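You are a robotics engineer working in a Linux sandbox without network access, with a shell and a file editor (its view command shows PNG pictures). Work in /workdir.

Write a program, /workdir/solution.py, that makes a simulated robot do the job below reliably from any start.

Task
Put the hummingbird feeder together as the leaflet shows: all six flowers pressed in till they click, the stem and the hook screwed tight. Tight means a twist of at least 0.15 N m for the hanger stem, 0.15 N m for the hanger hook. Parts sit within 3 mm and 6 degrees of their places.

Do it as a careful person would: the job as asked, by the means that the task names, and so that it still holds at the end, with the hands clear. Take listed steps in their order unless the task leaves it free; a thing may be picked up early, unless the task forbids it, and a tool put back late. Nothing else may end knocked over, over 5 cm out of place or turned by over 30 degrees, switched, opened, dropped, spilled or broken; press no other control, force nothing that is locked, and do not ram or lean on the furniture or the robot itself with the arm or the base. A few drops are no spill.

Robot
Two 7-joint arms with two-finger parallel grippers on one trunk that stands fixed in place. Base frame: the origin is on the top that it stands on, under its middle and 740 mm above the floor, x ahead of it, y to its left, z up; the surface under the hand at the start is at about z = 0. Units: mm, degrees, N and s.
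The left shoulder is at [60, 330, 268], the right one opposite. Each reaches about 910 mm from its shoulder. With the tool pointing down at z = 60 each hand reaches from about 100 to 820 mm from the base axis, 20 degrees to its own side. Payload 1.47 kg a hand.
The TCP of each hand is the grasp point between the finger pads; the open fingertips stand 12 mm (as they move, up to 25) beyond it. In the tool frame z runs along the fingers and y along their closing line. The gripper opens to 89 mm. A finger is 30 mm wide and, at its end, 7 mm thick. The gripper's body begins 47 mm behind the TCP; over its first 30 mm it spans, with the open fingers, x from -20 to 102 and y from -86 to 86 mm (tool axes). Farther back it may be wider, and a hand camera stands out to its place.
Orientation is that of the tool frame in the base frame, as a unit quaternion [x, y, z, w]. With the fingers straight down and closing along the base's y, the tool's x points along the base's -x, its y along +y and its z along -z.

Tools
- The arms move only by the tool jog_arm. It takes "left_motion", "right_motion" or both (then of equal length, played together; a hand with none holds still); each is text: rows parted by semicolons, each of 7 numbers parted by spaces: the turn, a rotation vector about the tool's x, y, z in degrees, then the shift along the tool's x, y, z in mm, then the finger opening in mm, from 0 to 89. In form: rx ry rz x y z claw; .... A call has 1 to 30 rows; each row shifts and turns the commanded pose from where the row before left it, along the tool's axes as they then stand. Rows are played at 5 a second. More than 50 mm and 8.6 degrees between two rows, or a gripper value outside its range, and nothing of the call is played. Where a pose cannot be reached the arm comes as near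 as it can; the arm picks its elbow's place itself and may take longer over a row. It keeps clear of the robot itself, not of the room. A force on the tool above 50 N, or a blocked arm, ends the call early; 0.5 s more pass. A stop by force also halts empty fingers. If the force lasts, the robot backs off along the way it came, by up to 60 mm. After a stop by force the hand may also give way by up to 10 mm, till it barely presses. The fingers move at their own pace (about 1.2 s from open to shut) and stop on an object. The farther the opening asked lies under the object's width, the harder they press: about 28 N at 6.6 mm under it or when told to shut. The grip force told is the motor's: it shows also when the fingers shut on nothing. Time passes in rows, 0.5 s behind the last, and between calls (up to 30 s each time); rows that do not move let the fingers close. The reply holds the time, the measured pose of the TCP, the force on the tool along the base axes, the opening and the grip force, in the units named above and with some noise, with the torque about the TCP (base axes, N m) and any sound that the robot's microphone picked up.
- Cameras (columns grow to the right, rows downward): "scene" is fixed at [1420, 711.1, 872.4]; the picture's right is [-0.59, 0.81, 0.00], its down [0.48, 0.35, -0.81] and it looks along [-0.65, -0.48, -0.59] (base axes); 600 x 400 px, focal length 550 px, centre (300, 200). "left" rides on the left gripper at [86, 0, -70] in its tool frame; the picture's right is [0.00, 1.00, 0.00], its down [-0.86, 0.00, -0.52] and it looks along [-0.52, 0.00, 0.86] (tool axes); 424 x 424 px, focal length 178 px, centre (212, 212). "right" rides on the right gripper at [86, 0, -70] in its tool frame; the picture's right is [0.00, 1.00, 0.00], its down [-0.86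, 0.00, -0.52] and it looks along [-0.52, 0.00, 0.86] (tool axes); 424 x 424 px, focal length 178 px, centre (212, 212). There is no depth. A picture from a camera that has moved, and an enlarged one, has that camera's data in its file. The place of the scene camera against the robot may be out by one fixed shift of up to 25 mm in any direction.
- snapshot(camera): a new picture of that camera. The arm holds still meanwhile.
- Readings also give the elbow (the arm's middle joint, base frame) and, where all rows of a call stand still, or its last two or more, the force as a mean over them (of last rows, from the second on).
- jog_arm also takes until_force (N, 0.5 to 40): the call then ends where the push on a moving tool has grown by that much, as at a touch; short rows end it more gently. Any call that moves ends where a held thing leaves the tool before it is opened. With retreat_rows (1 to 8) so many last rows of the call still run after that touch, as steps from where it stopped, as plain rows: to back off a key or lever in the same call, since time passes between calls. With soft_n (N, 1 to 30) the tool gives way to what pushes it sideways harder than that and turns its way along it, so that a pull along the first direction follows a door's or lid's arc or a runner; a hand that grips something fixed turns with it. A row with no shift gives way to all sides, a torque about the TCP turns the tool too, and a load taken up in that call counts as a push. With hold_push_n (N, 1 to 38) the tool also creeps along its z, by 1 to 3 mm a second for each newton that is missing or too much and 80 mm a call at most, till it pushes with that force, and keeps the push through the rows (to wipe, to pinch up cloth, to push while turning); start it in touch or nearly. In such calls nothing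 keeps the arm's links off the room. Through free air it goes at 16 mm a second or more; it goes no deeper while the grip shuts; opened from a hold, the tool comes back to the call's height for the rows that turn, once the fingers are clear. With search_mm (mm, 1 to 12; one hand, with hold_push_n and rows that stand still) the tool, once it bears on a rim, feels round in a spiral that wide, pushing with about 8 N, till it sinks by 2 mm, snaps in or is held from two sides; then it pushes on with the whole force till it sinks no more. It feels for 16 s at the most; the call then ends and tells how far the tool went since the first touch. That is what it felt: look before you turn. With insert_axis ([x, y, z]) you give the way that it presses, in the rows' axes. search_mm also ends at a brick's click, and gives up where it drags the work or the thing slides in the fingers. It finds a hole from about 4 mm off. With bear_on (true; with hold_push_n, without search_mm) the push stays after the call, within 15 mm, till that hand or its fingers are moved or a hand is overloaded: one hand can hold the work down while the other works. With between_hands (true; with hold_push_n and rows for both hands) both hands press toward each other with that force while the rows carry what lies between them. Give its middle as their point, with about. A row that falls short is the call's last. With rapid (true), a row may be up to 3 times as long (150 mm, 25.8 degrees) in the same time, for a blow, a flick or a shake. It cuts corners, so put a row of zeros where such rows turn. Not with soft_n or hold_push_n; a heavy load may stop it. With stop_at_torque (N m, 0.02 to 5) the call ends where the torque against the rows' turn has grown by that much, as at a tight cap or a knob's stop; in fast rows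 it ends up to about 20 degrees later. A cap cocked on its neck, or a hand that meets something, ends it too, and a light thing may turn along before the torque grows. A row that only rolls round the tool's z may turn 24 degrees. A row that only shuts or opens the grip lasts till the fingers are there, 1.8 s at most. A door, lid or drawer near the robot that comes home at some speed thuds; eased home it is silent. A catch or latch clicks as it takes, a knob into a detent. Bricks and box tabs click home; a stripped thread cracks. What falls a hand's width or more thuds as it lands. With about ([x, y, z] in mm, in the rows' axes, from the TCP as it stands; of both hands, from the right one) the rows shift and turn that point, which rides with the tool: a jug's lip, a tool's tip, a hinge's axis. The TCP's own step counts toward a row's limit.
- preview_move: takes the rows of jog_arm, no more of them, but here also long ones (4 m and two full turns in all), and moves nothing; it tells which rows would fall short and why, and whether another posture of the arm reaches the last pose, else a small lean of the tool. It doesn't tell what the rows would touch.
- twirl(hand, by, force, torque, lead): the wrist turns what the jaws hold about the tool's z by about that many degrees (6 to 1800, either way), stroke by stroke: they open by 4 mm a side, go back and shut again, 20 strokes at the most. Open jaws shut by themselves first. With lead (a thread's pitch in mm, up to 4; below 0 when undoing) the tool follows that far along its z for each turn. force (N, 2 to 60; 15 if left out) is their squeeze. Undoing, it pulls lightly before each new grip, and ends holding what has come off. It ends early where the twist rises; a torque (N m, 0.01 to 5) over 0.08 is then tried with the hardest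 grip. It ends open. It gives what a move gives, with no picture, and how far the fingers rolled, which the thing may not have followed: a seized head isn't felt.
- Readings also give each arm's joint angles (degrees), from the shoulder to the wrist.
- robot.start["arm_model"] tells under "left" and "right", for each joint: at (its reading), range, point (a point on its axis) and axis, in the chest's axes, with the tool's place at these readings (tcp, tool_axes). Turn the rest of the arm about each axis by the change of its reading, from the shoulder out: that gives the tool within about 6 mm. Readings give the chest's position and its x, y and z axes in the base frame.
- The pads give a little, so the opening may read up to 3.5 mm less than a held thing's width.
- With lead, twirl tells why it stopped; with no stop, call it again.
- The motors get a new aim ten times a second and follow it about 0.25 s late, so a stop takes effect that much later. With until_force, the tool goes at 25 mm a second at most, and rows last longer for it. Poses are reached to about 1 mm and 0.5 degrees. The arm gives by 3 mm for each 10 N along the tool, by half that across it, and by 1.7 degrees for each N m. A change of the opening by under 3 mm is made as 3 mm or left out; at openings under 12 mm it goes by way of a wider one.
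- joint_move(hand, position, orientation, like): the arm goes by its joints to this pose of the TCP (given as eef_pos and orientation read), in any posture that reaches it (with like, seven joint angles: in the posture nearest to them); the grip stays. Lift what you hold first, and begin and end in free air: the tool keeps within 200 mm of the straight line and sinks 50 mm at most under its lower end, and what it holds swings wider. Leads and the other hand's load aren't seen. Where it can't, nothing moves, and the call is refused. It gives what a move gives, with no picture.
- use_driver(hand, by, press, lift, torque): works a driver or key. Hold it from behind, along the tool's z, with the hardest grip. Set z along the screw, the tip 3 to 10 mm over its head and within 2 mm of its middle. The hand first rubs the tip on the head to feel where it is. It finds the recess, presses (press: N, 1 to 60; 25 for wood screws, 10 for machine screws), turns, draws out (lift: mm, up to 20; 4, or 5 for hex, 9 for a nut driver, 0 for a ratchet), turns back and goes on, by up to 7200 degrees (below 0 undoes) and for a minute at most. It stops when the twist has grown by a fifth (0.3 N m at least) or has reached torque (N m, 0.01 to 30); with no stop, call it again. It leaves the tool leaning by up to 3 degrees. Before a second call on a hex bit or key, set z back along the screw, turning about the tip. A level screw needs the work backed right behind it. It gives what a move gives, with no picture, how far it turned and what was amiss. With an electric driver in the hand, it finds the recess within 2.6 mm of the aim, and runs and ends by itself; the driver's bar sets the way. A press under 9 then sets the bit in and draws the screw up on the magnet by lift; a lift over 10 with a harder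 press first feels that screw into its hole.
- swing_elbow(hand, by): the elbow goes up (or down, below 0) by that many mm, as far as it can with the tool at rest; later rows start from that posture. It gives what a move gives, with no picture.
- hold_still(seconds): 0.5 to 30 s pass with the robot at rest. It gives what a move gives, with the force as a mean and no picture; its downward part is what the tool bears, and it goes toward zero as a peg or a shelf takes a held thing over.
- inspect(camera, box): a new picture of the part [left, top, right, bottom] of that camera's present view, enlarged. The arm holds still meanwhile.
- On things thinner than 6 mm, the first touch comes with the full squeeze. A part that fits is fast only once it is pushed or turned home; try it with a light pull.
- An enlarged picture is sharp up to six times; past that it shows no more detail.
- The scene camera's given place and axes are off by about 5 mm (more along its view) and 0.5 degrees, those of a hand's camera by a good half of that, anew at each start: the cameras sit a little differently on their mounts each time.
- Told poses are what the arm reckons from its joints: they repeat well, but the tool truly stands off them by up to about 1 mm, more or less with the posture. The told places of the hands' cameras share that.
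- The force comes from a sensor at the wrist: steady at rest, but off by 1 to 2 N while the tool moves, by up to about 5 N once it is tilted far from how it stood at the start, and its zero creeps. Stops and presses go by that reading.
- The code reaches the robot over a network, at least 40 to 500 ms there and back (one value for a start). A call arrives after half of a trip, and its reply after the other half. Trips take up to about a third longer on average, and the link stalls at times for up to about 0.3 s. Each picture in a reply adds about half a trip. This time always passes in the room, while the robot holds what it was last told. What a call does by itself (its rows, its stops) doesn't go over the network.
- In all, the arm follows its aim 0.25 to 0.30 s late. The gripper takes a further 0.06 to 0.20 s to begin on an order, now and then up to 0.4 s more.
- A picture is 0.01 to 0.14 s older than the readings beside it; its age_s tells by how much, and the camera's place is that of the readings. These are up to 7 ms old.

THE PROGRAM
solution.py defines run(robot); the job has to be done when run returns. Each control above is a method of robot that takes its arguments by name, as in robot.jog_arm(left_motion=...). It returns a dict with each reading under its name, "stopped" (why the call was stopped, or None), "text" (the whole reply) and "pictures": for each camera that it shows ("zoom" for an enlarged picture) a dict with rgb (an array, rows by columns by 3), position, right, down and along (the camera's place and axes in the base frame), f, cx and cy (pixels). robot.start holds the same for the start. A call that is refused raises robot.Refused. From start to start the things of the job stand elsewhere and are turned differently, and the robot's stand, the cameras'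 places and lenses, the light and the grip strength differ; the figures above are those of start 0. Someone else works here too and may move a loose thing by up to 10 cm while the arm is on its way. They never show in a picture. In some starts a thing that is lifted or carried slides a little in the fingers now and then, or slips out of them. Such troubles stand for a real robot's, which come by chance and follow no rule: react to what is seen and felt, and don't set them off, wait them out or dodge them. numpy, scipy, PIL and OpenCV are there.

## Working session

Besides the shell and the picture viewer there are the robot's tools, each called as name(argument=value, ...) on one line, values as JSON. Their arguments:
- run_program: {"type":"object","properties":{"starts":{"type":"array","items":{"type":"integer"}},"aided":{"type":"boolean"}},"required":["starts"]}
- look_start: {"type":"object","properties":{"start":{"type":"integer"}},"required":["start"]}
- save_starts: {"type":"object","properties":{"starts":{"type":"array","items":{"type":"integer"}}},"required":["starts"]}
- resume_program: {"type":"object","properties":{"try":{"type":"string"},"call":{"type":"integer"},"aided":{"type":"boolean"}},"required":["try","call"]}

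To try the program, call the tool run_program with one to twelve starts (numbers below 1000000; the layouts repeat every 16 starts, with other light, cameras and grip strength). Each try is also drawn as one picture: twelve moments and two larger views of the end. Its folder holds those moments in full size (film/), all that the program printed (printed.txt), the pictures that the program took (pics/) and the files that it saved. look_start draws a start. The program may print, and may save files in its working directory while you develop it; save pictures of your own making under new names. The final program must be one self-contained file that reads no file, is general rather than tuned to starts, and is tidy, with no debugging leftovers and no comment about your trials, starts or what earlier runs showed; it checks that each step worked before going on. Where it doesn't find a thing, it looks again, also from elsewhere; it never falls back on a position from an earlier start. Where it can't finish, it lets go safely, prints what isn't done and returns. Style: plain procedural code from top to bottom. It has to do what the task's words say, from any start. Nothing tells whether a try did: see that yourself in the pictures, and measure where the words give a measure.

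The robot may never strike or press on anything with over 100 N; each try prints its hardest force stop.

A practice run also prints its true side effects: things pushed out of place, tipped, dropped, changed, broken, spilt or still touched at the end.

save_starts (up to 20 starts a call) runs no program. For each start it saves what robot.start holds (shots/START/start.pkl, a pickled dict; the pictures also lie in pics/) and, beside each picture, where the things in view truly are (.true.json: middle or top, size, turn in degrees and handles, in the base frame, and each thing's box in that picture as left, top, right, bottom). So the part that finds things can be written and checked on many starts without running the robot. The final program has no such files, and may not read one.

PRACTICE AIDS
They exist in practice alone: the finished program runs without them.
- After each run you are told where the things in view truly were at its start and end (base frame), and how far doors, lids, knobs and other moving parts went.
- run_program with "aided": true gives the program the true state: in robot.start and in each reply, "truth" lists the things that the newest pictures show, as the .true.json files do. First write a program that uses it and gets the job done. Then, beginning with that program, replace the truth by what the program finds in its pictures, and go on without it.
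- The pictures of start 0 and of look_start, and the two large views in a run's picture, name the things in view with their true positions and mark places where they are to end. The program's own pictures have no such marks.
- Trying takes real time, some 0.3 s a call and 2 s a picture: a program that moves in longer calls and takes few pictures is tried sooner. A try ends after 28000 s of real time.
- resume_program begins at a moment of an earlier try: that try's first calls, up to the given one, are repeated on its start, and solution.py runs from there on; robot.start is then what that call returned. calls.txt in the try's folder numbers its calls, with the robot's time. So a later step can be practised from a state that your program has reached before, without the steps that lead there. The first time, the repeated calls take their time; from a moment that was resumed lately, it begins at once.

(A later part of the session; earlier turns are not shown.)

```bash
cd /workdir && cat src/d_fit.py src/e_room.py
```

```text
# ---------------------------------------------------------------- fitting shapes to pictures

def project(view, points):
    local = (np.asarray(points, float) - view["origin"]) @ view["axes"].T
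    return view["f"] * local[..., :2] / local[..., 2:] + view["centre"]


def ray(view, pixels):
    flat = (np.asarray(pixels, float) - view["centre"]) / view["f"]
    return np.concatenate([flat, np.ones_like(flat[..., :1])], -1) @ view["axes"]


def at_height(view, pixels, z):
    direction = ray(view, pixels)
    return view["origin"] + direction * (z - view["origin"][2]) / direction[..., 2:]


def scale_at(view, point):
    """Pixels per millimetre at a point."""
    return view["f"] / ((point - view["origin"]) @ view["axes"][2])


def sample(image, pixels):
    pixels = np.ascontiguousarray(pixels, np.float32)
    return cv2.remap(image, pixels, None, cv2.INTER_LINEAR, borderMode=cv2.BORDER_REPLICATE)


def within(view, pixels, margin=0):
    height, width = view["rgb"].shape[:2]
    return ((pixels >= margin) & (pixels <= [width - 1 - margin, height - 1 - margin])).all(-1)


def silhouette(view, pieces, T):
    """Mask of a shape, and the hull of each of its convex pieces."""
    mask = np.zeros(view["rgb"].shape[:2], np.uint8)
    hulls = []
    for piece in pieces:
        points = apply(T, piece)
        if ((points - view["origin"]) @ view["axes"][2]).min() < 10:
            continue
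        pixels = np.clip(project(view, points), -5000, 5000)
        order = cv2.convexHull(pixels.astype(np.float32), returnPoints=False)[:, 0]
        cv2.fillConvexPoly(mask, np.round(pixels[order] * 16).astype(np.int32), 1, shift=4)
        order = np.append(order, order[0])
        hulls.append((piece[order], pixels[order]))
    return mask, hulls


def outline(view, pieces, T):
    """Points on the outline of a shape: in its own frame, as pixels, and their normals."""
    mask, hulls = silhouette(view, pieces, T)
    found = [np.zeros((1, 5))]
    for points, pixels in hulls:
        sides = np.diff(pixels, axis=0)
        lengths = np.linalg.norm(sides, axis=1) + 1e-9
        ends = np.cumsum(lengths)
        along = np.arange(0, ends[-1], 4.0)
        k = np.searchsorted(ends, along)
        back = ((ends[k] - along) / lengths[k])[:, None]
        normals = sides[k, ::-1] * [1, -1] / lengths[k, None]
        found.append(np.hstack([points[k] * back + points[k + 1] * (1 - back), normals]))
    points, normals = np.hsplit(np.vstack(found), [3])
    pixels = project(view, apply(T, points))
    keep = within(view, pixels, 4) & (sample(mask, (pixels + 2.5 * normals)[None])[0] == 0)
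    keep[0] = False
    return points[keep], pixels[keep], normals[keep]


def find_edges(view, pixels, normals, reach):
    """Along each normal, the offset to the outermost place where the part's tint ends, and whether it does."""
    room = int(reach * view["scale"]) + 6
    steps = np.arange(-room, room + 1)
    lines = pixels[:, None] + normals[:, None] * steps[:, None]
    tints = sample(view["tint"], lines)
    inside, outside = tints[:, :-6], tints[:, 6:]
    change = np.linalg.norm(np.diff(sample(view["rgb"], lines), axis=1), axis=2)
    sharp = change[:, 2:-3] + change[:, 3:-2]
    peak = sharp >= ndimage.maximum_filter1d(sharp, 5, axis=1)
    ends = peak & (inside > (1.0 if reach > 2 else 0.6)) & (outside < 0.85) & (inside - outside > 0.33)
    k = 2 * room - 3 - ends[:, ::-1].argmax(1)
    rows = np.arange(len(k))
    near = k[:, None] + np.arange(-3, 3)
    weight = change[rows[:, None], near] ** 3 + 1e-9
    offsets = (weight * (steps[near] + 0.5)).sum(1) / weight.sum(1)
    hidden = sample(view["hidden"], lines)[rows, k + 3] > 0
    return offsets, ends.any(1) & ~hidden & within(view, lines[rows, k], 3)


def sight_planes(view, pixel):
    """Normals of two planes that meet in the line of sight through a pixel."""
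    return np.column_stack([np.eye(2), (view["centre"] - pixel) / view["f"]]) @ view["axes"]


def intersect(views, pixels):
    planes = [sight_planes(view, pixel) for view, pixel in zip(views, pixels)]
    levels = [plane @ view["origin"] for view, plane in zip(views, planes)]
    return np.linalg.lstsq(np.vstack(planes), np.concatenate(levels), rcond=None)[0]


def sighted_marks(view, kind, T, reach):
    """The marks of a part (holes, a flower's eye) that a picture shows: their numbers and pixels."""
    found = {}
    if angle(T[:3, 2], view["origin"] - T[:3, 3]) < 65:
        for k, mark in enumerate(MARKS.get(kind, [])):
            for pixel in view["marks"]:
                if np.linalg.norm(pixel - project(view, apply(T, mark))) < reach * view["scale"]:
                    found[k] = pixel
    return found


def observations(view, kind, T, reach):
    """Points of a part, each with a plane through the camera that it should lie in, its miss and a weight."""
    points, pixels, normals = outline(view, SHAPES[kind], T)
    planes, weights = np.zeros((0, 3)), np.zeros(0)
    if len(points):
        offsets, good = find_edges(view, pixels, normals, reach)
        flat = (pixels + normals * offsets[:, None] - view["centre"]) / view["f"]
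        planes = np.column_stack([normals, -(normals * flat).sum(1)]) @ view["axes"]
        points, planes, weights = points[good], planes[good], np.full(good.sum(), 300 / len(good))
    for k, pixel in sighted_marks(view, kind, T, reach + 2).items():
        points = np.vstack([points, MARKS[kind][k], MARKS[kind][k]])
        planes, weights = np.vstack([planes, sight_planes(view, pixel)]), np.append(weights, [80, 80])
    points, planes = apply(T, points), planes / np.linalg.norm(planes, axis=1, keepdims=True)
    miss = ((points - view["origin"]) * planes).sum(1)
    return points, planes, miss, weights / (1 + (miss / max(0.25, reach / 2 - 0.3)) ** 2)


def refine(views, kind, T, spread=LOOSE, frame=np.eye(3), reach=5, calibrate=False):
    """Move a part until its outline and marks lie where the pictures show them.

    `spread` is how far it may be off along and about the axes of `frame`.
    With `calibrate`, the seat of the hand's camera is corrected along with it.
    """
    axes = np.kron(np.eye(2), frame)
    prior = np.diag(np.repeat([0, 0, 1.0 ** -2, 0.12 ** -2], 3))
    prior[:6, :6] = axes @ np.diag(np.power(spread, -2.0)) @ axes.T
    count = 12 if calibrate else 6
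    moved = np.zeros(12)
    for width in np.maximum(reach * 0.75 ** np.arange(10), 1):
        pivot = apply(T, MIDDLES[kind])
        normal, pull = prior.copy(), -prior @ moved
        for view in views:
            points, planes, miss, weights = observations(view, kind, T, width)
            R = view["tool"][:3, :3]
            J = np.hstack([planes, np.radians(np.cross(points - pivot, planes)),
                           -planes @ R, np.radians(np.cross(planes, points - view["origin"])) @ R])
            normal += J.T @ (J * weights[:, None])
            pull -= J.T @ (weights * miss)
        step = np.linalg.solve(normal[:count, :count], pull[:count])
        moved[:count] += step
        T = pose(pivot + step[:3], turn(step[3:6])) @ shifted(T, -pivot)
        if calibrate:
            state["mount"][views[0]["hand"]] += step[6:]
            views = [mounted(view) for view in views]
    return T


def agreement(views, kind, T):
    """How well a part at a pose covers its colour in the pictures, from 0 to 1."""
    shares = []
    for view in views:
        shape = silhouette(view, SHAPES[kind], T)[0]
        around = cv2.dilate(shape, np.ones((int(8 * view["scale"]) | 1,) * 2, np.uint8)) > 0
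        either = ((shape > 0) | (view["mask"] & around)) & (view["hidden"] == 0)
        shares.append((view["mask"] & (shape > 0)).sum() / max(either.sum(), 0.3 * shape.sum(), 1))
    return float(np.mean(shares))


def lying_ways(kind):
    """Orientations in which a part may have come to rest."""
    leans, rolls = {"flower": ((0, 58, 90, 180), (0, 36)), "hook": ((0, 98), range(0, 360, 45)),
                    "moat": ((0, 25, 90, 180), (0,)), "stem": ((0, 15, 92), (0,))}[kind]
    return [turn(UP * way) @ turn([0, lean, 0]) @ turn(UP * roll) for lean in leans for roll in rolls
            for way in range(0, 360 if lean % 180 else 1, 24)]


def coarse(view):
    """A picture at a quarter of its size, with a map that is positive on the colour sought."""
    signs = np.where(view["hidden"] > 0, 0, view["mask"] - 0.5).astype(np.float32)
    return dict(view, f=view["f"] / 4, centre=(view["centre"] - 1.5) / 4, rgb=view["rgb"][::4, ::4],
                signs=cv2.resize(signs, None, fx=0.25, fy=0.25, interpolation=cv2.INTER_AREA))


def identify(views, kind, point):
    """The pose of a part near a point from two close pictures, and how well it agrees with them."""
    small = [coarse(view) for view in views]
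    guesses = []
    for R in lying_ways(kind):
        T = pose(point - R @ MIDDLES[kind], R)
        pixels = []
        for view in small:
            shape = silhouette(view, SHAPES[kind], T)[0].astype(np.float32)
            room = int(22 * view["scale"] / 4)
            scores = cv2.matchTemplate(np.pad(view["signs"], room), shape, cv2.TM_CCORR)
            pixels.append(project(view, point) + cv2.minMaxLoc(scores)[3] - room)
        T = shifted(T, intersect(small, pixels) - point)
        guesses.append((sum((silhouette(view, SHAPES[kind], T)[0] * view["signs"]).sum() for view in small), T))
    guesses = [T for _, T in sorted(guesses, key=lambda guess: -guess[0])]
    on_end = [T for end in (1, -1) for T in [T for T in guesses if T[2, 2] * end > 0.99][:1]]

    def merit(T):
        sunk = max(0, ground(apply(T, MIDDLES[kind])) - lowest(kind, T) - 3)
        return agreement(views, kind, T) + sum(0.04 * len(sighted_marks(view, kind, T, 1)) for view in views) - sunk / 50

    T = max((refine(views, kind, T) for T in on_end + guesses[:4]), key=merit)
    T = max((refine(views, kind, T @ pose(R=turn(UP * roll))) for roll in (0, -24, 24)), key=merit)
    return T, agreement(views, kind, T)


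# ---------------------------------------------------------------- keeping clear of things

def block(T, low, high, rounding=0.0):
    """An obstacle: a box between two corners in the frame T, its upright edges rounded."""
    low, high = np.array(low, float), np.array(high, float)
    return inverse(T @ pose((low + high) / 2)), (high - low) / 2, rounding


def distances(points, blocks):
    """For each point, its distance from the nearest obstacle; below zero inside one."""
    nearest = np.full(len(points), 999.0)
    for T, half, rounding in blocks:
        x, y, z = (np.abs(apply(T, points)) - half + [rounding, rounding, 0]).T
        side = np.hypot(np.maximum(x, 0), np.maximum(y, 0)) + np.minimum(np.maximum(x, y), 0) - rounding
        gap = np.hypot(np.maximum(side, 0), np.maximum(z, 0)) + np.minimum(np.maximum(side, z), 0)
        nearest = np.minimum(nearest, gap)
    return nearest


def floor(z):
    return block(pose(), (-2000, -2000, -500), (2000, 2000, z))


def ground(point):
    """The height of the table, or of the peg board, under a point."""
    x, y, _ = np.abs(apply(inverse(state["fixtures"]["board"]), point))
    return 10 if x < 150 and y < 125 else 0


def lowest(kind, T):
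    return apply(T, np.vstack(SHAPES[kind]))[:, 2].min()


def leaflet_face():
    return block(state["fixtures"]["leaflet"] @ pose(R=turn([0, -25, 0])), (-25, -215, 0), (2, 215, 295))


def part_blocks(kind, T):
    return [block(T, (-x, -y, low), (x, y, high), y) for x, y, low, high in BOUNDS[kind]]


def obstacles(*skipped):
    """Everything known to be on the table, but for some parts."""
    blocks = [floor(0)]
    if "leaflet" in state["fixtures"]:
        blocks.append(leaflet_face())
    if "board" in state["fixtures"]:
        board = state["fixtures"]["board"]
        blocks.append(block(board, (-165, -140, 0), (165, 140, 10)))
        blocks += [block(board, (x, -100, 0), (x + 30, 100, 24)) for x in (25, 95)]
        blocks += [block(board, (-75, y - 5, 0), (-65, y + 5, 24), 5) for y in (-85, 90)]
    for part in state["parts"]:
        if all(part is not skip for skip in skipped):
            blocks += part_blocks(part["kind"], part["pose"])
    return blocks


def finger_reach(opening):
    """How far the fingertips stand beyond the TCP."""
    return np.sqrt(55 ** 2 - (opening / 2 - 9) ** 2) - 30


def hand_boxes(opening):
    """The fingers, the gripper's body, its camera and its plug, as boxes in the tool frame."""
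    tip, y = finger_reach(opening), opening / 2
    finger = [(15, y, y + 7, tip - 6, tip), (15, y, y + 13, tip - 37, tip - 6),
              (17, y, y + 32, tip - 55, tip - 37), (22, y, y + 52, -80, tip - 55)]
    boxes = [((-x, min(side * a, side * b), low), (x, max(side * a, side * b), high))
             for x, a, b, low, high in finger for side in (-1, 1)]
    return boxes + [((-24, -55, -80), (24, 55, -47)), ((-42, -55, -150), (42, 55, -77)),
                    ((20, -26, -100), (107, 26, -52)), ((-60, -30, -120), (-37, 30, -76))]


def hand_blocks(T, opening):
    return [block(T, low, high) for low, high in hand_boxes(opening)]


@cache
def hand_points(opening):
    """Points over the hand, close together on the fingertips."""
    points = []
    for k, (low, high) in enumerate(hand_boxes(opening)):
        step = 8 if k < 4 else 28
        points += product(*[np.linspace(a, b, int((b - a) / step) + 2) for a, b in zip(low, high)])
    return np.array(points)


def laden_points(hand):
    """Points over a hand and over what it holds."""
    held = state["held"][hand]
    if held is None:
        return hand_points(state["claw"][hand])
    corners = np.vstack([lathe([(x, low), (x, high)], sides=12) for x, _, low, high in BOUNDS[held["kind"]]])
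    return np.vstack([hand_points(held["width"]), apply(held["pose"], corners)])
```

```bash
cd /workdir && cat src/f_arm.py src/g_see.py
```

```text
# ---------------------------------------------------------------- the arms

def chain(hand, joints):
    """Axes and points of an arm's joints, and the pose of its tool."""
    arm = state["arms"][hand]
    R, offset = np.eye(3), state["chest"]
    axes, points = [], []
    for axis, point, change in zip(arm["axis"], arm["point"], joints - arm["at"]):
        axes.append(R @ axis)
        points.append(R @ point + offset)
        R = R @ turn(axis * change)
        offset = points[-1] - R @ point
    return np.array(axes), np.array(points), pose(R @ arm["tcp"] + offset, R @ arm["tool_axes"].T)


def shoulder(hand):
    return state["arms"][hand]["point"][0] + state["chest"]


def converge(hand, T, joints, caution=1, least=-180):
    """Joint angles near the given ones that reach T well inside their ranges; None if there are none."""
    low, high = state["arms"][hand]["range"].T
    low, high = low + caution * np.array([8, 8, 8, 25, 8, 8, 12]), high - caution * np.array([8, 8, 8, 12, 8, 8, 12])
    low[0] = max(low[0], least)
    freedom = np.array([1, 1, 0.15, 1, 1, 1, 2.0] if least == -180 else [0.15, 1, 1, 1, 1, 1, 2.0])
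    for _ in range(25):
        axes, points, now = chain(hand, joints)
        error = np.concatenate([(T[:3, 3] - now[:3, 3]) / 5, np.degrees(cv2.Rodrigues(T[:3, :3] @ now[:3, :3].T)[0][:, 0])])
        if np.abs(error).max() < 0.1:
            return joints
        J = np.vstack([np.radians(np.cross(axes, now[:3, 3] - points).T) / 5, axes.T]) * freedom
        step = freedom * (J.T @ np.linalg.solve(J @ J.T + 0.002 * np.eye(6), error))
        joints = np.clip(joints + step * min(1, 30 / np.abs(step).max()), low, high)
    return None


def shoulder_crowded(hand):
    """Whether the shoulder's housing may sweep into the leaflet when the first joint turns outward."""
    return "leaflet" not in state["fixtures"] or distances([shoulder(hand)], [leaflet_face()])[0] < 120


def posture(hand, T):
    """The most comfortable joint angles for a tool pose; None if it is out of reach."""
    wrist = T[:3, 3] - 247 * T[:3, 2] - shoulder(hand)
    if np.linalg.norm(wrist) > 725:
        return None
    side = 1 if hand == "left" else -1
    lean = T[:3, 2] @ np.cross(UP, unit(wrist * [1, 1, 0]))
    inward, roll = -side * bearing(wrist), side * wrap(heading_of(T) - bearing(wrist))
    for twist in (0, 70, -70) if abs(lean) > 0.3 else (0,):
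        joints = converge(hand, T, np.array([inward, 20, 0, 110, twist, 45, roll]))
        if joints is not None and abs(joints[2]) < 45 and abs(joints[4]) < 125:
            if joints[0] < 22 and shoulder_crowded(hand):
                tucked = converge(hand, T, joints + np.array([1, 0, -1, 0, 0, 0, 0]) * (22 - joints[0]), least=22)
                return joints if tucked is None or np.abs(tucked - joints).max() > 70 else tucked
            return joints
    return None


def clearance(hand, joints, points, blocks):
    """The least distance from the obstacles of an arm and of points that ride on its tool."""
    _, hinges, T = chain(hand, joints)
    hinges = np.column_stack([hinges, [62, 62, 62, 62, 82, 82, 55]])
    links = np.vstack([np.linspace(hinges[a], hinges[b], 8) for a, b in ((0, 2), (2, 3), (3, 4), (4, 6))])
    gaps = distances(np.vstack([links[:, :3], apply(T, points)]), blocks)
    return min((gaps[:len(links)] - links[:, 3]).min(), gaps[len(links):].min())


def raised(T, points, level):
    """A tool pose lifted until its points are above a level."""
    return shifted(T, UP * max(0, level - apply(T, points)[:, 2].min()))


def workable(hand, T, blocks):
    """Whether an arm can come down on a pose from above without touching anything."""
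    body = hand_points(30)[hand_points(30)[:, 2] < -45]
    for stage in (T, raised(T, hand_points(30), 135)):
        joints = posture(hand, stage)
        if joints is None or clearance(hand, joints, body, blocks) < 6:
            return False
    return True


def command(name, **arguments):
    """Call the robot and keep its readings."""
    reply = getattr(state["robot"], name)(**arguments)
    if "time" in reply:
        state["reading"] = reply
    return reply


def read(hand, name):
    return np.array(state["reading"][f"{hand}_{name}"], float)


def tool(hand):
    return pose(read(hand, "eef_pos"), Rotation.from_quat(read(hand, "orientation")).as_matrix())


def check_slip(hand, stopped):
    if "left the tool" in stopped and state["held"][hand]:
        kind, state["held"][hand] = state["held"][hand]["kind"], None
        raise RuntimeError(f"the {kind} has slipped out of the {hand} hand")


def play(hand, rows, loaded=False, **options):
    """Play rows of (turn, shift) and keep track of the commanded pose; tell why they were cut short, if so.

    While `loaded`, the tool is meant to stand off its commanded pose, pressing on something.
    """
    for first in range(0, len(rows), 30):
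        batch = rows[first:first + 30]
        text = "; ".join(" ".join(f"{v:.3f}" for v in [*row, state["claw"][hand]]) for row in batch)
        stopped = command("jog_arm", **{hand + "_motion": text}, **options)["stopped"]
        aimed, now = state["aimed"][hand], tool(hand)
        for row in batch:
            aimed = aimed @ pose(row[3:], turn(row[:3]))
        gap, twist = now[:3, 3] - aimed[:3, 3], turn_vector(now[:3, :3] @ aimed[:3, :3].T)
        astray = np.linalg.norm(gap) > 1.5 or np.linalg.norm(twist) > 1.2
        share = 1.0 if stopped else 0.0 if loaded else 1.0 if astray else 0.1
        state["aimed"][hand] = pose(aimed[:3, 3] + share * gap, turn(share * twist) @ aimed[:3, :3])
        if stopped:
            check_slip(hand, stopped)
            return stopped
    return None


def glide(hand, goal, step=30.0, **options):
    """Move the tool on a straight line to a pose."""
    start = state["aimed"][hand]
    shift = goal[:3, 3] - start[:3, 3]
    spin = turn_vector(start[:3, :3].T @ goal[:3, :3])
    count = int(max(np.linalg.norm(shift) / step, np.linalg.norm(spin) / 7)) + 1
    rows = [np.concatenate([spin, (start[:3, :3] @ turn(spin * k / count)).T @ shift]) / count for k in range(count)]
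    return play(hand, rows + [np.zeros(6)], **options)


def slide(hand, shift, step=30.0, **options):
    """Shift the tool without turning it."""
    return glide(hand, shifted(state["aimed"][hand], shift), step, **options)


def move(hand, goal, step=30.0, **options):
    """Glide to a pose with nothing in the way."""
    stopped = glide(hand, goal, step, **options)
    if stopped:
        raise RuntimeError(f"the {hand} hand was stopped: {stopped}")


def set_claw(hand, opening):
    """Drive the fingers to an opening and tell where they stopped."""
    state["claw"][hand] = float(np.clip(opening, 0, 89))
    play(hand, [np.zeros(6)] * 2)
    return float(read(hand, "grip_width"))


def swing(hand, T, joints, splits=2):
    """Go by the joints to a pose; in halves if the robot refuses the whole way."""
    try:
        stopped = command("joint_move", hand=hand, position=T[:3, 3].tolist(), like=joints.tolist(),
                          orientation=Rotation.from_matrix(T[:3, :3]).as_quat().tolist())["stopped"]
    except state["robot"].Refused:
        if not splits:
            return move(hand, T)
        half = (read(hand, "joint angles") + joints) / 2
        swing(hand, chain(hand, half)[2], half, splits - 1)
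        return swing(hand, T, joints, splits - 1)
    state["aimed"][hand] = tool(hand) if stopped else T
    if stopped:
        check_slip(hand, stopped)
        raise RuntimeError(f"the {hand} arm was stopped: {stopped}")


def aloft(hand, T, points, level):
    """A tool pose lifted to a level, and drawn in toward the shoulder as far as the arm's reach needs."""
    inward = unit((shoulder(hand) - T[:3, 3]) * [1, 1, 0])
    lifted = raised(T, points, level)
    for by in np.arange(0, 0.3 * (lifted[2, 3] - T[2, 3]) + 1, 6):
        if posture(hand, shifted(lifted, by * inward)) is not None:
            return shifted(lifted, by * inward)
    return lifted


def arm_blocks(hand):
    """A hand and its forearm as obstacles."""
    hinges = chain(hand, read(hand, "joint angles"))[1]
    forearm = np.vstack([np.linspace(hinges[3], hinges[4], 5), np.linspace(hinges[4], hinges[6], 3)[1:]])
    return hand_blocks(tool(hand), state["claw"][hand]) + [block(pose(at), [-55] * 3, [55] * 3, 55) for at in forearm]


def passes(points, poses, blocks):
    """Whether points that ride along straight lines between poses get no closer to things than they must."""
    gaps = [distances(apply(T, points), blocks).min() for a, b in zip(poses, poses[1:]) for T in np.linspace(a, b, 8)]
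    return min(gaps) >= min(gaps[0] - 1, gaps[-1] - 1, 12) and max(gaps[0], gaps[-1]) > 0


def route(hand, goal):
    """A way to above a goal, clear of everything: poses to glide out by, then poses and postures to swing to."""
    points, start, now = laden_points(hand), state["aimed"][hand], read(hand, "joint angles")
    other = arm_blocks(OTHER[hand])
    blocks = obstacles() + other
    levels = (135, 200, 260, 340)
    outward = bearing((start[:3, 3] + goal[:3, 3]) / 2 - shoulder(hand))
    detours = [pose(shoulder(hand) + turn(UP * way) @ [far, 0, 70], aim(way, 25))
               for way, far in ((outward, 560), (outward, 660), (bearing(start[:3, 3] - shoulder(hand)), 480), (0, 480))]
    detours = [[]] + [[(T, posture(hand, T))] for T in detours]
    exits = [(backed(start, by), aloft(hand, backed(start, by), points, level)) for by in (0, 80, 160) for level in levels]
    exits = [(way, converge(hand, way[1], now, 0)) for way in exits if passes(points, [start, *way], other)]
    exits = [(way, posture(hand, way[1]) if joints is None else joints) for way, joints in exits]
    lasts = [aloft(hand, goal, points, level) for level in levels]
    lasts = [(T, posture(hand, T)) for T in lasts if passes(points, [T, goal], other)]
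    best = (0, None)
    for detour, first, last in product(detours, exits, lasts):
        stages = [first, *detour, last]
        if all(joints is not None for _, joints in stages):
            path = [joints for (_, a), (_, b) in zip(stages, stages[1:]) for joints in np.linspace(a, b, 14)[1:-1]]
            best = max(best, (min(clearance(hand, joints, points, blocks) for joints in path), stages), key=lambda way: way[0])
            if best[0] > 12:
                break
    if best[1] is None:
        raise RuntimeError(f"the {hand} arm has no free way")
    return best[1][0][0], best[1][1:]


def travel(hand, goal):
    """Rise, swing across and come down on a pose."""
    way_out, stages = route(hand, goal)
    for T in way_out:
        if not np.allclose(T, state["aimed"][hand], atol=2):
            move(hand, T)
    for T, joints in stages:
        swing(hand, T, joints)
    if state["aimed"][hand][2, 3] > goal[2, 3] + 0.5:
        move(hand, goal, 25)


def park(hand):
    """Take a hand out to its own side, clear of the work."""
    place = np.array([330.0, np.sign(shoulder(hand)[1]) * 520, 300.0])
    if np.linalg.norm(state["aimed"][hand][:3, 3] - place) > 20:
        travel(hand, pose(place, aim(bearing(place - shoulder(hand)))))


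# ---------------------------------------------------------------- pictures

def mounted(view):
    """Set the place of a hand's picture from the tool's pose and the camera's measured seat."""
    T, error = view["tool"], state["mount"][view["hand"]]
    view["origin"] = apply(T, CAMERA_PLACE + error[:3])
    view["axes"] = CAMERA_AXES @ (T[:3, :3] @ turn(error[3:])).T
    return view


def as_view(hand, picture):
    rgb = cv2.GaussianBlur((picture["rgb"] / state["white"][hand]).astype(np.float32), (0, 0), 0.7)
    centre = np.array([picture["cx"], picture["cy"]]) - 0.5
    return mounted({"hand": hand, "tool": tool(hand), "rgb": rgb, "f": picture["f"], "centre": centre})


def snapshot(hand):
    return as_view(hand, command("snapshot", camera=hand)["pictures"][hand])


def close_up(hand, point, size):
    """An enlarged picture, `size` millimetres across, of the place round a point."""
    view = as_view(hand, state["robot"].start["pictures"][hand])
    half = np.clip(size / 2 * scale_at(view, point), 35, 211)
    middle = np.clip(project(view, point), half, 2 * view["centre"] - half)
    box = np.round(np.concatenate([middle - half, middle + half])).astype(int).tolist()
    return as_view(hand, command("inspect", camera=hand, box=box)["pictures"]["zoom"])


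def tint(rgb, kind):
    """How much each pixel has of the colour of a kind of part; from 1 on it counts as that colour."""
    r, g, b = np.moveaxis(rgb + 3, -1, 0)
    if kind == "moat":
        return np.log(g / np.maximum(r, 0.9 * b)) / 0.25
    red = np.log(r / np.maximum(g, b)) / 0.75
    if kind == "cover":
        return red
    golden = np.log(g / b) / 0.69 * (g < 1.15 * r) * (r > 20)
    return np.maximum(red, golden) if kind == "dish" else golden


def blobs(mask):
    """Labels of the connected parts of a mask, and for each its number, middle and area."""
    count, labels, stats, middles = cv2.connectedComponentsWithStats(mask.astype(np.uint8))
    return labels, [(k, middles[k], stats[k, 4]) for k in range(1, count)]


def cover_holes(view):
    """Pixels of the middles of the holes through the cover."""
    scale = view["scale"]
    redness = np.clip(view["rgb"][..., 0] - view["rgb"][..., 1:].max(2), 0, 255).astype(np.uint8)
    around = cv2.medianBlur(redness, int(20 * scale) | 1)
    labels, gaps = blobs((redness < 0.4 * around) & (around > 25))
    found = []
    for k, middle, area in gaps:
        if 15 < area / scale ** 2 < 160 and within(view, middle, 6 * scale):
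            spread = np.sqrt(np.linalg.eigvalsh(np.cov(np.nonzero(labels == k))))
            if area > 0.93 * 4 * np.pi * spread.prod() and 6 < 4 * spread[1] / scale < 15:
                found.append(middle)
    return found


def flower_eyes(view, mask):
    """Pixels of the dark middles of flowers."""
    scale = view["scale"]
    light = np.minimum(view["rgb"].max(2), 255).astype(np.uint8)
    dark = mask & (light < 0.55 * cv2.medianBlur(light, int(8 * scale) | 1)) & (tint(view["rgb"], "flower") < 1.2)
    return [middle for _, middle, area in blobs(dark)[1] if 3 < area / scale ** 2 < 26]


def disc(view, size):
    return cv2.getStructuringElement(cv2.MORPH_ELLIPSE, (int(size * view["scale"]) | 1,) * 2)


def coloured(view, tints, gap):
    """Where a picture has a colour, without specks and with gaps under `gap` square millimetres filled."""
    mask = cv2.morphologyEx((tints > 1).astype(np.uint8), cv2.MORPH_CLOSE, disc(view, 1))
    mask = cv2.morphologyEx(mask, cv2.MORPH_OPEN, disc(view, 1)) > 0
    labels, gaps = blobs(~mask)
    return mask | np.isin(labels, [k for k, _, area in gaps if area < gap * view["scale"] ** 2])


def prepared(view, kind, point, skip=None, margin=1):
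    """A picture with the maps that the fit of a part near a point needs.

    The hand counts as hiding things, and so do other parts than `skip` that could be mistaken for it.
    """
    view = dict(view, scale=scale_at(view, point), tint=tint(view["rgb"], kind))
    mask = coloured(view, view["tint"], 2500 if kind == "moat" else 150)
    hidden = (view["rgb"].max(2) < 60) & (np.ptp(view["rgb"], axis=2) < 14) & ~mask
    hidden[max(0, int(view["centre"][1] + 0.69 * view["f"])):] = True
    for part in state["parts"]:
        if part is not skip and part["kind"] in (("moat",) if kind == "moat" else GOLDEN):
            hidden |= cv2.dilate(silhouette(view, SHAPES[part["kind"]], part["pose"])[0], disc(view, 2 * margin)) > 0
    marks = flower_eyes(view, mask) if kind == "flower" else []
    if kind == "cover":
        golden = (tint(view["rgb"], "flower") > 1) & (view["tint"] < 1) | (tint(view["rgb"], "moat") > 1)
        golden = cv2.morphologyEx(coloured(view, 2 * golden, 150).astype(np.uint8), cv2.MORPH_CLOSE, disc(view, 12))
        labels, patches = blobs(golden)
        view["heads"] = [middle for _, middle, area in patches if area > 350 * view["scale"] ** 2]
        others = np.isin(labels, [k for k, _, area in patches if area > 150 * view["scale"] ** 2]).astype(np.uint8)
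        others = cv2.dilate(others, disc(view, 3))
        hidden |= others > 0
        marks = [pixel for pixel in cover_holes(view) if not sample(others, [[pixel]])]
    return dict(view, mask=mask & ~hidden, hidden=hidden.astype(np.float32), marks=marks)


def middle_of(part):
    return apply(part["pose"], MIDDLES[part["kind"]])


def portrait(hand, part):
    """A prepared close picture of a part where it is thought to be."""
    size = np.linalg.norm(np.ptp(np.vstack(SHAPES[part["kind"]]), axis=0)) + 25
    return prepared(close_up(hand, middle_of(part), size), part["kind"], middle_of(part), part)


def viewpoint(hand, point, offset, roll=0, tilts=(0, 12, 24, 36, 48, 60, -12, -24)):
    """A pose of a hand at which a point lies at `offset` in its tool frame, tilted no more than it must be."""
    blocks = obstacles()
    for share, tilt in product((1, 0.6), tilts):
        R = aim(bearing(point - shoulder(hand)), tilt) @ turn(UP * roll * share)
        T = pose(point - R @ offset, R)
        if distances(apply(T, laden_points(hand)), blocks).min() > 10 and workable(hand, T, blocks):
            return T
    return None


def look_from(hand, *view):
    T = viewpoint(hand, *view)
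    if T is None:
        raise RuntimeError(f"the {hand} hand cannot look there")
    park(OTHER[hand])
    travel(hand, T)
```

```bash
cd /workdir && cat src/h_survey.py src/i_plan.py
```

```text
# ---------------------------------------------------------------- finding the peg board and the leaflet

def table_grid(z):
    x, y = np.meshgrid(np.arange(100, 900, 2.0), np.arange(-760, 760, 2.0), indexing="ij")
    return np.dstack([x, y, 0 * x + z])


def seen_from_above(view, z):
    """A picture laid on the table at a height, and where it shows anything."""
    grid = table_grid(z)
    pixels = project(view, grid)
    colours = sample(view["rgb"], pixels) + 1
    shown = within(view, pixels) & (pixels[..., 1] < 335) & ((grid - view["origin"]) @ view["axes"][2] > 0)
    return colours, shown & (colours.max(2) > 0.4 * np.median(colours[shown].max(1)))


def whiteness(view, z):
    """A map of the table: 1 where it is white, -1 where it is wood, 0 where it is not seen."""
    colours, shown = seen_from_above(view, z)
    blue = np.log(colours[..., 2] / colours[..., 0])
    return np.clip((blue - np.percentile(blue[shown], 25) - 0.27) / 0.1, -1, 1) * shown


def balance(view):
    """Learn a camera's colour cast from the white things on the table."""
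    colours = seen_from_above(view, 10)[0]
    white = np.median(colours[(whiteness(view, 10) > 0.9) & (colours.max(2) < 250)], axis=0)
    state["white"][view["hand"]] *= white / white.mean()


def match_patches(chart, patches):
    """The pose at which rectangles (x from, x to, y from, y to, value) fit a map best, and how well."""
    x, y = np.meshgrid(*2 * [np.arange(-240, 241, 2.0)], indexing="ij")
    pattern = np.zeros(x.shape, np.float32)
    for x0, x1, y0, y1, value in patches:
        pattern[(x > x0) & (x < x1) & (y > y0) & (y < y1)] = value
    best = (0, pose())
    for yaw in range(-30, 31):
        turned = cv2.warpAffine(pattern, cv2.getRotationMatrix2D((120, 120), yaw, 1), pattern.shape)
        scores = cv2.filter2D(chart, -1, turned, borderType=cv2.BORDER_CONSTANT) / np.abs(pattern).sum()
        place = np.unravel_index(scores.argmax(), scores.shape)
        if scores[place] > best[0]:
            best = (scores[place], pose([100 + 2 * place[0], 2 * place[1] - 760, 0], turn(UP * yaw)))
    return best


def find_fixtures(views):
    """Find the peg board and the foot of the leaflet in wide pictures; the red cover counts as white."""
    board = [(-177, 177, -152, 152, -1), (-165, 165, -140, 140, 1), (-153, 153, -128, 128, 0),
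             (15, 135, -110, 110, 0.3), (29, 51, -96, 96, -2), (99, 121, -96, 96, -2)]
    leaflet = [(-16, 16, -237, 237, -1), (-16, 0, -213, 213, 1)]
    for name, z, patches in (("board", 10, board), ("leaflet", 0, leaflet)):
        chart = np.clip(sum(whiteness(view, z) for view in views), -1, 1).astype(np.float32)
        if name == "leaflet":
            chart[table_grid(0)[..., 0] > 520] = 0
        for colours, shown in [seen_from_above(view, z) for view in views if name == "board"]:
            chart[shown & (tint(colours, "cover") > 1)] = 1
        score, T = match_patches(chart, patches)
        if score > 0.4:
            state["fixtures"][name] = T


def survey():
    """Look over the whole table with both hands: find the peg board, the leaflet, the cover and the dish."""
    for x in (540, 480, 590):
        views = []
        for hand, tilt, places in (("left", 15, (350, 110)), ("right", 5, (-90, -330))):
            park(OTHER[hand])
            set_claw(hand, 89)
            for y in places:
                travel(hand, pose([x, y, 300], aim(0, tilt + (x > 540) * 10)))
                views.append(snapshot(hand))
            balance(views[-1])
        find_fixtures(views)
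        if len(state["fixtures"]) == 2 and spot_red_parts(views):
            return
    raise RuntimeError("the peg board, the leaflet, the cover and the dish are not all to be seen")


# ---------------------------------------------------------------- finding the dish and the cover

def known(kind, fitted=None):
    """The known parts of a kind; only those on the feeder, or only the loose ones, if asked."""
    return [part for part in state["parts"] if part["kind"] == kind and fitted in (None, part["fitted"])]


def remember(kind, T, fitted=False):
    state["parts"].append({"kind": kind, "pose": T, "fitted": fitted})
    return state["parts"][-1]


def forget(parts):
    state["parts"] = [part for part in state["parts"] if all(part is not gone for gone in parts)]


def relocate(part, T):
    """Note a part's new pose; what is fitted to it goes along."""
    change = T @ inverse(part["pose"])
    for other in state["parts"]:
        if other is part or (other["fitted"] and part["fitted"]):
            other["pose"] = change @ other["pose"]


def on_table(view, pixel):
    """Whether a pixel shows the table within reach, rather than the leaflet or the room."""
    point = at_height(view, pixel, 20)
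    sight = np.linspace(view["origin"], point, 60)
    return 200 < point[0] < 850 and abs(point[1]) < 700 and distances(sight, [leaflet_face()]).min() > 6


def red_places(view, kind):
    """Where a wide picture shows the cover, or the dish's red post, each with its radius."""
    red = (tint(view["rgb"], "cover") > 1).astype(np.uint8)
    circles = []
    for contour in cv2.findContours(red, cv2.RETR_EXTERNAL, cv2.CHAIN_APPROX_NONE)[0]:
        if cv2.contourArea(contour) > 12 and on_table(view, contour[:, 0].mean(0)):
            middle, radius = cv2.minEnclosingCircle(at_height(view, contour[:, 0], 24)[:, :2].astype(np.float32))
            circles.append((np.array([*middle, 0.0]), radius, cv2.contourArea(contour)))
    covers = [(place, area) for place, radius, area in circles if 60 < radius < 130]
    posts = [(place, area) for place, radius, area in circles
             if 6 < radius < 32 and all(span(place, cover) > 130 for cover, _ in covers)]
    return covers if kind == "cover" else posts


def spot_red_parts(views):
    """Note roughly where the cover and the dish are; tell whether both are known."""
    for kind in ("cover",) if known("cover", True) else ("cover", "dish"):
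        places = [found for view in views for found in red_places(view, kind)]
        if kind == "dish":
            places = [found for found in places if span(found[0], known("cover")[0]["pose"][:3, 3]) > 130]
        if not places:
            return kind == "dish" and bool(known("dish"))
        part = (known(kind) or [remember(kind, pose(UP * 10 * (kind == "cover")), kind == "dish")])[0]
        place = max(places, key=lambda found: found[1])[0]
        relocate(part, pose(place + UP * part["pose"][2, 3], part["pose"][:3, :3]))
    return True


def square_up(view, T):
    """Turn the cover's pose so that its holes lie at the holes and flowers in a picture."""
    seen = [at_height(view, pixel, T[2, 3] + z) for name, z in (("marks", 10), ("heads", 22)) for pixel in view[name]]
    phases = [np.exp(6j * np.radians(bearing(point))) for point in apply(inverse(T), np.reshape(seen, (-1, 3)))
              if abs(np.hypot(*point[:2]) - 54) < 12]
    return T @ pose(R=turn(UP * np.degrees(np.angle(sum(phases))) / 6))


def locate(hand, part):
    """Measure where the dish or the cover stands, following it if it has been moved; return the picture."""
    kind = part["kind"]

    def settled(T):
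        for reach in (10, 3):
            T = refine([view], kind, T, STANDING, reach=reach)
            T = square_up(view, T) if kind == "cover" else T
        return T

    for roll in (0, 25, -60, 60):
        look_from(hand, middle_of(part), (-10, 0, 180), roll)
        before = part["pose"]
        places = [place for place, _ in red_places(snapshot(hand), kind)] or [before[:3, 3] * [1, 1, 0]]
        rough = pose(min(places, key=lambda place: span(place, before[:3, 3])) + UP * before[2, 3], before[:3, :3])
        view = portrait(hand, dict(part, pose=rough))
        T = max(settled(before), settled(rough), key=lambda T: agreement([view], kind, T))
        share = agreement([view], kind, T)
        relocate(part, T if share > 0.7 else rough)
        if share > 0.83 and span(T[:3, 3], before[:3, 3]) < 40:
            return view
    raise RuntimeError(f"the {kind} is not to be seen clearly")


def calibrate(hand, cover):
    """Measure how the cover lies from four sides; if it lies level, also how the hand's camera sits on its mount."""
    views, mount, first = [], state["mount"][hand].copy(), hand not in state["calibrated"]
    for offset, roll, tilts in (((0, 50, 150), 0, (35, 48, 24, 12)), ((0, 0, 150), 110, (0, 12, 24, 36, 48)),
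                                ((0, 0, 150), -110, (0, 12, 24, 36, 48)), ((0, -25, 90), -20, (0, 12, 24, 36, 48))):
        look_from(hand, middle_of(cover), offset, roll, tilts)
        views.append(portrait(hand, cover))
    T = refine(views, "cover", cover["pose"], (9, 9, 20, 10, 10, 30), reach=14, calibrate=first)
    level = COVER_FOOT if cover["fitted"] else min((0, 10, COVER_FOOT), key=lambda z: abs(T[2, 3] - 2 - z))
    lies_level = cover["fitted"] or (angle(T[:3, 2], UP) < 1.5 and abs(T[2, 3] - 2 - level) < 6)
    if lies_level:
        state["mount"][hand] = mount.copy()
        T = refine([mounted(view) for view in views], "cover", shifted(upright(T), UP * (level - T[2, 3])),
                   (9, 9, 0.1, 0.03, 0.03, 30), reach=8, calibrate=first)
    if min(agreement([mounted(view)], "cover", T) for view in views) < 0.65:
        state["mount"][hand] = mount
        raise RuntimeError("the cover cannot be measured where it lies")
    relocate(cover, T)
    if lies_level:
        state["calibrated"].add(hand)


# ---------------------------------------------------------------- finding the small parts

def strangers(view):
    """Pixels of the patches of a picture's colour that no known part explains, the largest first."""
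    patches = blobs(cv2.morphologyEx(view["mask"].astype(np.uint8), cv2.MORPH_CLOSE, disc(view, 9)))[1]
    return [pixel for _, pixel, area in sorted(patches, key=lambda patch: -patch[2])
            if area > 110 * view["scale"] ** 2 and on_table(view, pixel)]


def crossings(views, point):
    """Places near a point where the lines of sight to unexplained patches of two pictures meet."""
    places = []
    for pixels in product(*[strangers(view)[:6] for view in views]):
        place = intersect(views, pixels)
        if span(place, point) < 80 and -5 < place[2] < 200:
            miss = max(np.linalg.norm(project(view, place) - pixel) / view["scale"] for view, pixel in zip(views, pixels))
            places.append((span(place, point) + 4 * miss, tuple(place)))
    return [np.array(place) for _, place in sorted(places)]


def examine(hand, colour, point):
    """Look closely from two sides at a patch of colour, and remember the part that it proves to be."""
    kinds = ["moat"] if colour == "moat" else [kind for kind in GOLDEN if kind == "flower" or not known(kind, True)]
    best = (0.78, None, None)
    for rolls in ((50, -50), (-85, 15)):
        views = []
        for T in [viewpoint(hand, point, (0, 0, 150), roll) for roll in rolls]:
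            if T is not None and all(strangers(view) for view in views):
                travel(hand, T)
                views.append(prepared(close_up(hand, point, 150), colour, point))
        if len(views) < 2 or not strangers(views[1]):
            break
        for middle, kind in product(crossings(views, point)[:2] + [point], kinds):
            if best[0] < 0.93:
                T, share = identify(views, kind, middle)
                best = max(best, (share / USUAL_AGREEMENT[kind], kind, T), key=lambda fit: fit[0])
        if best[0] > 0.9 or not best[1]:
            break
        point = apply(best[2], MIDDLES[best[1]])
    _, kind, T = best
    if kind:
        forget([] if kind == "flower" else known(kind, False))
        remember(kind, T)
    else:
        state["unclear"].append(point)


def take_stock(hand, view, centre):
    """Forget the loose parts that a picture shows to be gone, and examine what is new in it."""
    for part in [part for kind in USUAL_AGREEMENT for part in known(kind, False)]:
        seen = prepared(view, part["kind"], centre, part)
        shape = (silhouette(seen, SHAPES[part["kind"]], part["pose"])[0] > 0) & (seen["hidden"] == 0)
        if shape.sum() > 200 * seen["scale"] ** 2 and seen["mask"][shape].mean() < 0.15:
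            forget([part])
    for colour in ("flower", "moat"):
        visited = []
        while len(visited) < 14:
            places = [at_height(view, pixel, 22) for pixel in strangers(prepared(view, colour, centre, margin=7))]
            places = [place for place in places if all(span(place, other) > 6 for other in visited)]
            if not places:
                break
            visited.append(places[0])
            examine(hand, colour, places[0])


def find(kind):
    """The loose parts of a kind: looked for round the peg board first, then all over the table."""
    board, feeder = state["fixtures"]["board"][:3, 3], known("dish")[0]["pose"][:3, 3]
    for hand, centre in (("left", board), ("right", feeder), ("left", board + [-90, 130, 0]), ("left", board + [80, 100, 0]),
                         ("left", feeder), ("right", np.array([540.0, -420.0, 0.0])), ("right", (board + feeder) / 2)):
        set_claw(hand, 89)
        look_from(hand, centre + 20 * UP, (-70, 0, 290))
        take_stock(hand, close_up(hand, centre, 540), centre)
        if known(kind, False):
            return known(kind, False)
    shove_feeder(state["unclear"])
    raise RuntimeError(f"no loose {kind} is to be seen")


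def open_holes(hand):
    """Look at the cover on the dish, note the flowers that stand in it, and return the holes seen open."""
    cover = known("cover")[0]
    forget(known("flower", True))
    view = locate(hand, cover)
    holes, seen = apply(cover["pose"], circle(54.1, 6) + 12.5 * UP), sighted_marks(view, "cover", cover["pose"], 3)
    for hole in [hole for k, hole in enumerate(holes) if k not in seen]:
        forget([part for part in known("flower", False) if span(middle_of(part), hole) < 30])
        flowers = prepared(view, "flower", hole)
        fits = [refine([flowers], "flower", pose(hole - 7 * UP, turn(UP * roll)), (3, 3, 0.02, 0.02, 0.02, 30), reach=5)
                for roll in (0, 24, 48)]
        T = max(fits, key=lambda T: agreement([flowers], "flower", T))
        if agreement([flowers], "flower", T) > 0.72 and span(T[:3, 3], hole) < 3.5:
            remember("flower", T, True)
    take_stock(hand, view, middle_of(cover))
    return [holes[k] for k in seen]


# ---------------------------------------------------------------- choosing how to hold a part
# A grasp is the tool's pose in the part's frame, the width gripped, a cost, and a name for its family:
# the grasps of a family differ only by a turn about the part's axis.

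@cache
def grasps(kind):
    found = []
    for (height, width, dislike), tilt, aside, (deep, shallowness) in product(
            GRIPS[kind], range(-168, 181, 12), (0, -8, 8), ((3, 3), (6, 1), (11, 0), (16, 0.2))):
        for heading in range(0, 360, 15):
            R = aim(heading, tilt)
            G = pose(height * UP - R @ [aside, 0, finger_reach(width) - deep], R)
            found.append((G, width, dislike + shallowness + abs(aside) / 4, (height, tilt, aside, deep)))
    return found


def final_grasps(kind):
    """The grasps with which a part can be put on the feeder: from straight above if it is screwed or heavy."""
    height = GRIPS[kind][0][0]
    if kind in SCREWED:
        return [grasp for grasp in grasps(kind) if grasp[3] == (height, 0, 0, 16)]
    if kind == "cover":
        return [grasp for grasp in grasps(kind) if grasp[3] == (height, 0, 0, 6)]
    return [grasp for grasp in grasps(kind) if grasp[3][0] == height and -12 <= grasp[3][1] <= 60]


def rough_grasps(part):
    """Grasps from above on any two opposite spots of a part, good only for taking it out of a tight place."""
    points = apply(part["pose"], np.vstack(SHAPES[part["kind"]]))
    found = []
    for heading in range(0, 360, 10):
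        R = turn(UP * heading)
        local = points @ R
        for x, z in product(local[:, 0].mean() + np.arange(-24, 25, 4), np.arange(points[:, 2].min() + 1.5, points[:, 2].max() - 4, 1.5)):
            between = local[abs(local[:, 0] - x) < 15]
            gripped = between[between[:, 2] > z]
            if len(gripped) < 20 or not 15 < np.ptp(gripped[:, 1]) < 70 or np.ptp(between[:, 1]) > np.ptp(gripped[:, 1]) + 1:
                continue
            low, high = gripped[:, 1].min(), gripped[:, 1].max()
            a, b = gripped[gripped[:, 1] < low + 0.5], gripped[gripped[:, 1] > high - 0.5]
            skew = np.linalg.norm(a[:, None, ::2] - b[:, ::2], axis=2).min() / (high - low)
            edge, deep = max(abs(side[:, 0] - x).min() for side in (a, b)), min(side[:, 2].max() for side in (a, b)) - z
            if skew < 0.3 and edge < 12:
                width = round(high - low)
                T = pose(R @ [x, (low + high) / 2, z + finger_reach(width)], aim(heading))
                found.append((inverse(part["pose"]) @ T, width, 12 * skew + edge / 4 + 1.5 * max(0, 4 - deep), None))
    return found


def fits_hand(kind, grasp):
    """Whether the fingers close on the place meant, with the rest of the part out of their way."""
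    G, width = grasp[:2]
    return distances(np.vstack(SHAPES[kind]), hand_blocks(G, width)).min() > -1.4


def tightness(T, opening, blocks):
    """A cost that grows as the hand at a pose comes close to things; infinite if it would touch them."""
    gap = distances(apply(T, hand_points(opening)), blocks).min()
    return 1.5 * max(0, 5 - gap) if gap > 1 else np.inf


def near(blocks, point, radius=220):
    return [one for one in blocks if distances([point], [one])[0] < radius]


def best_grasp(hand, part, choices, further_cost):
    """The best of some grasps with which a hand can take a part where it lies; None if there is none."""
    kind, P = part["kind"], part["pose"]
    if span(P[:3, 3], shoulder(hand)) > 880:
        return None
    blocks = obstacles(part) + [floor(lowest(kind, P))]
    close = near(blocks, middle_of(part))
    leans = [angle(P[:3, :3] @ G[:3, 2], -UP) for G, *_ in choices]
    queue = sorted((grasp[2] + lean / 15, k, False) for k, (grasp, lean) in enumerate(zip(choices, leans)) if lean < 50)
    while queue:
        cost, k, rated = heapq.heappop(queue)
        T = P @ choices[k][0]
        if rated:
            if workable(hand, T, blocks) and workable(hand, backed(T, 45), blocks):
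                return choices[k]
            continue
        cost += tightness(T, choices[k][1] + 7, close) + abs(wrap(heading_of(T) - bearing(T[:3, 3] - shoulder(hand)))) / 120
        cost += sum(6 for failed in state["failed grasps"]
                    if span(failed[:3, 3], T[:3, 3]) < 25 and abs(failed[:3, 1] @ T[:3, 1]) > 0.9)
        if cost < np.inf and fits_hand(kind, choices[k]):
            cost += further_cost(choices[k])
            if cost < np.inf:
                heapq.heappush(queue, (cost, k, True))
    return None


def peeking(T, kind):
    """The pose, behind and above a placing pose, from which the camera sees past the held part."""
    back = 0 if kind == "cover" else 35 + BOUNDS[kind][0][0]
    return shifted(T, turn(UP * heading_of(T)) @ [-back, 0, 40])


def placing(hand, kind, held, width, target, roll=0, spare=0):
    """The cost and the tool pose of setting a held part at a pose, turned about the vertical as suits best.

    The arm must have `spare` millimetres of reach left there.
    """
    blocks, farther = obstacles(), spare * unit((target[:3, 3] - shoulder(hand)) * [1, 1, 0])
    close = near(blocks, target[:3, 3])
    options = []
    for yaw in range(0, 360, 15):
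        T = pose(target[:3, 3], turn(UP * yaw) @ target[:3, :3]) @ inverse(held)
        if np.linalg.norm(T[:3, 3] - 247 * T[:3, 2] - shoulder(hand)) < 725:
            away = wrap(heading_of(T) - bearing(T[:3, 3] - shoulder(hand)) - roll)
            options.append((abs(away) / 60 + tightness(T, width + 6, close), yaw, T))
    for cost, _, T in sorted(options):
        if cost < np.inf and all(workable(hand, stage, blocks) for stage in (shifted(T, farther), peeking(T, kind))):
            return cost, T
    return np.inf, None


def meeting(giver, kind, given, width, takings):
    """A grasp for the other hand, and a pose of the part in the air at which both arms can hold it."""
    taker, blocks, giving = OTHER[giver], obstacles(), hand_blocks(given, width + 8)
    feeder = known("dish")[0]["pose"][:3, 3]
    places = [np.array([x, y, 230.0]) for x, y in product((540, 620), (40, 130, 220)) if span(feeder, np.array([x, y, 0])) > 140]
    options = []
    for grasp in takings:
        gap = min(distances(apply(backed(grasp[0], by), hand_points(grasp[1] + 12)), giving).min() for by in (0, 20))
        if gap > 5 and fits_hand(kind, grasp):
            for place, heading, tilt in product(places, range(0, 360, 30), (0, 30)):
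                M = pose(place, aim(heading, tilt)) @ inverse(grasp[0])
                strain = [angle((M @ G)[:3, 2], aim(bearing(place - shoulder(hand)), 45)[:, 2])
                          for hand, G in ((giver, given), (taker, grasp[0]))]
                if max(strain) < 75:
                    options.append((sum(strain) / 20 + grasp[2] + max(0, 12 - gap), len(options), grasp, M))
    for _, _, grasp, M in sorted(options)[:40]:
        if all(workable(hand, T, blocks) for hand, T in ((giver, M @ given), (giver, backed(M @ given, 60)),
                                                         (taker, M @ grasp[0]), (taker, backed(M @ grasp[0], 55)))):
            return grasp, M
    return None


def free_places(kind):
    """Places on the peg board where a part can be set down, those within reach of both arms first."""
    board, blocks = state["fixtures"]["board"], obstacles()
    places = apply(board, list(product(range(-135, -5, 20), range(-110, 111, 20), [32])))
    room = distances(places, [one for one in blocks if one[1][0] < 160])
    scores = np.minimum(room, 60 if kind in ("flower", "hook") else 75) + np.minimum(distances(places, [leaflet_face()]), 130) / 4
    scores -= np.linalg.norm(places - shoulder("right"), axis=1) / 15
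    return [places[k] - 22 * UP for k in np.argsort(-scores)[:8] if room[k] > 25]
```

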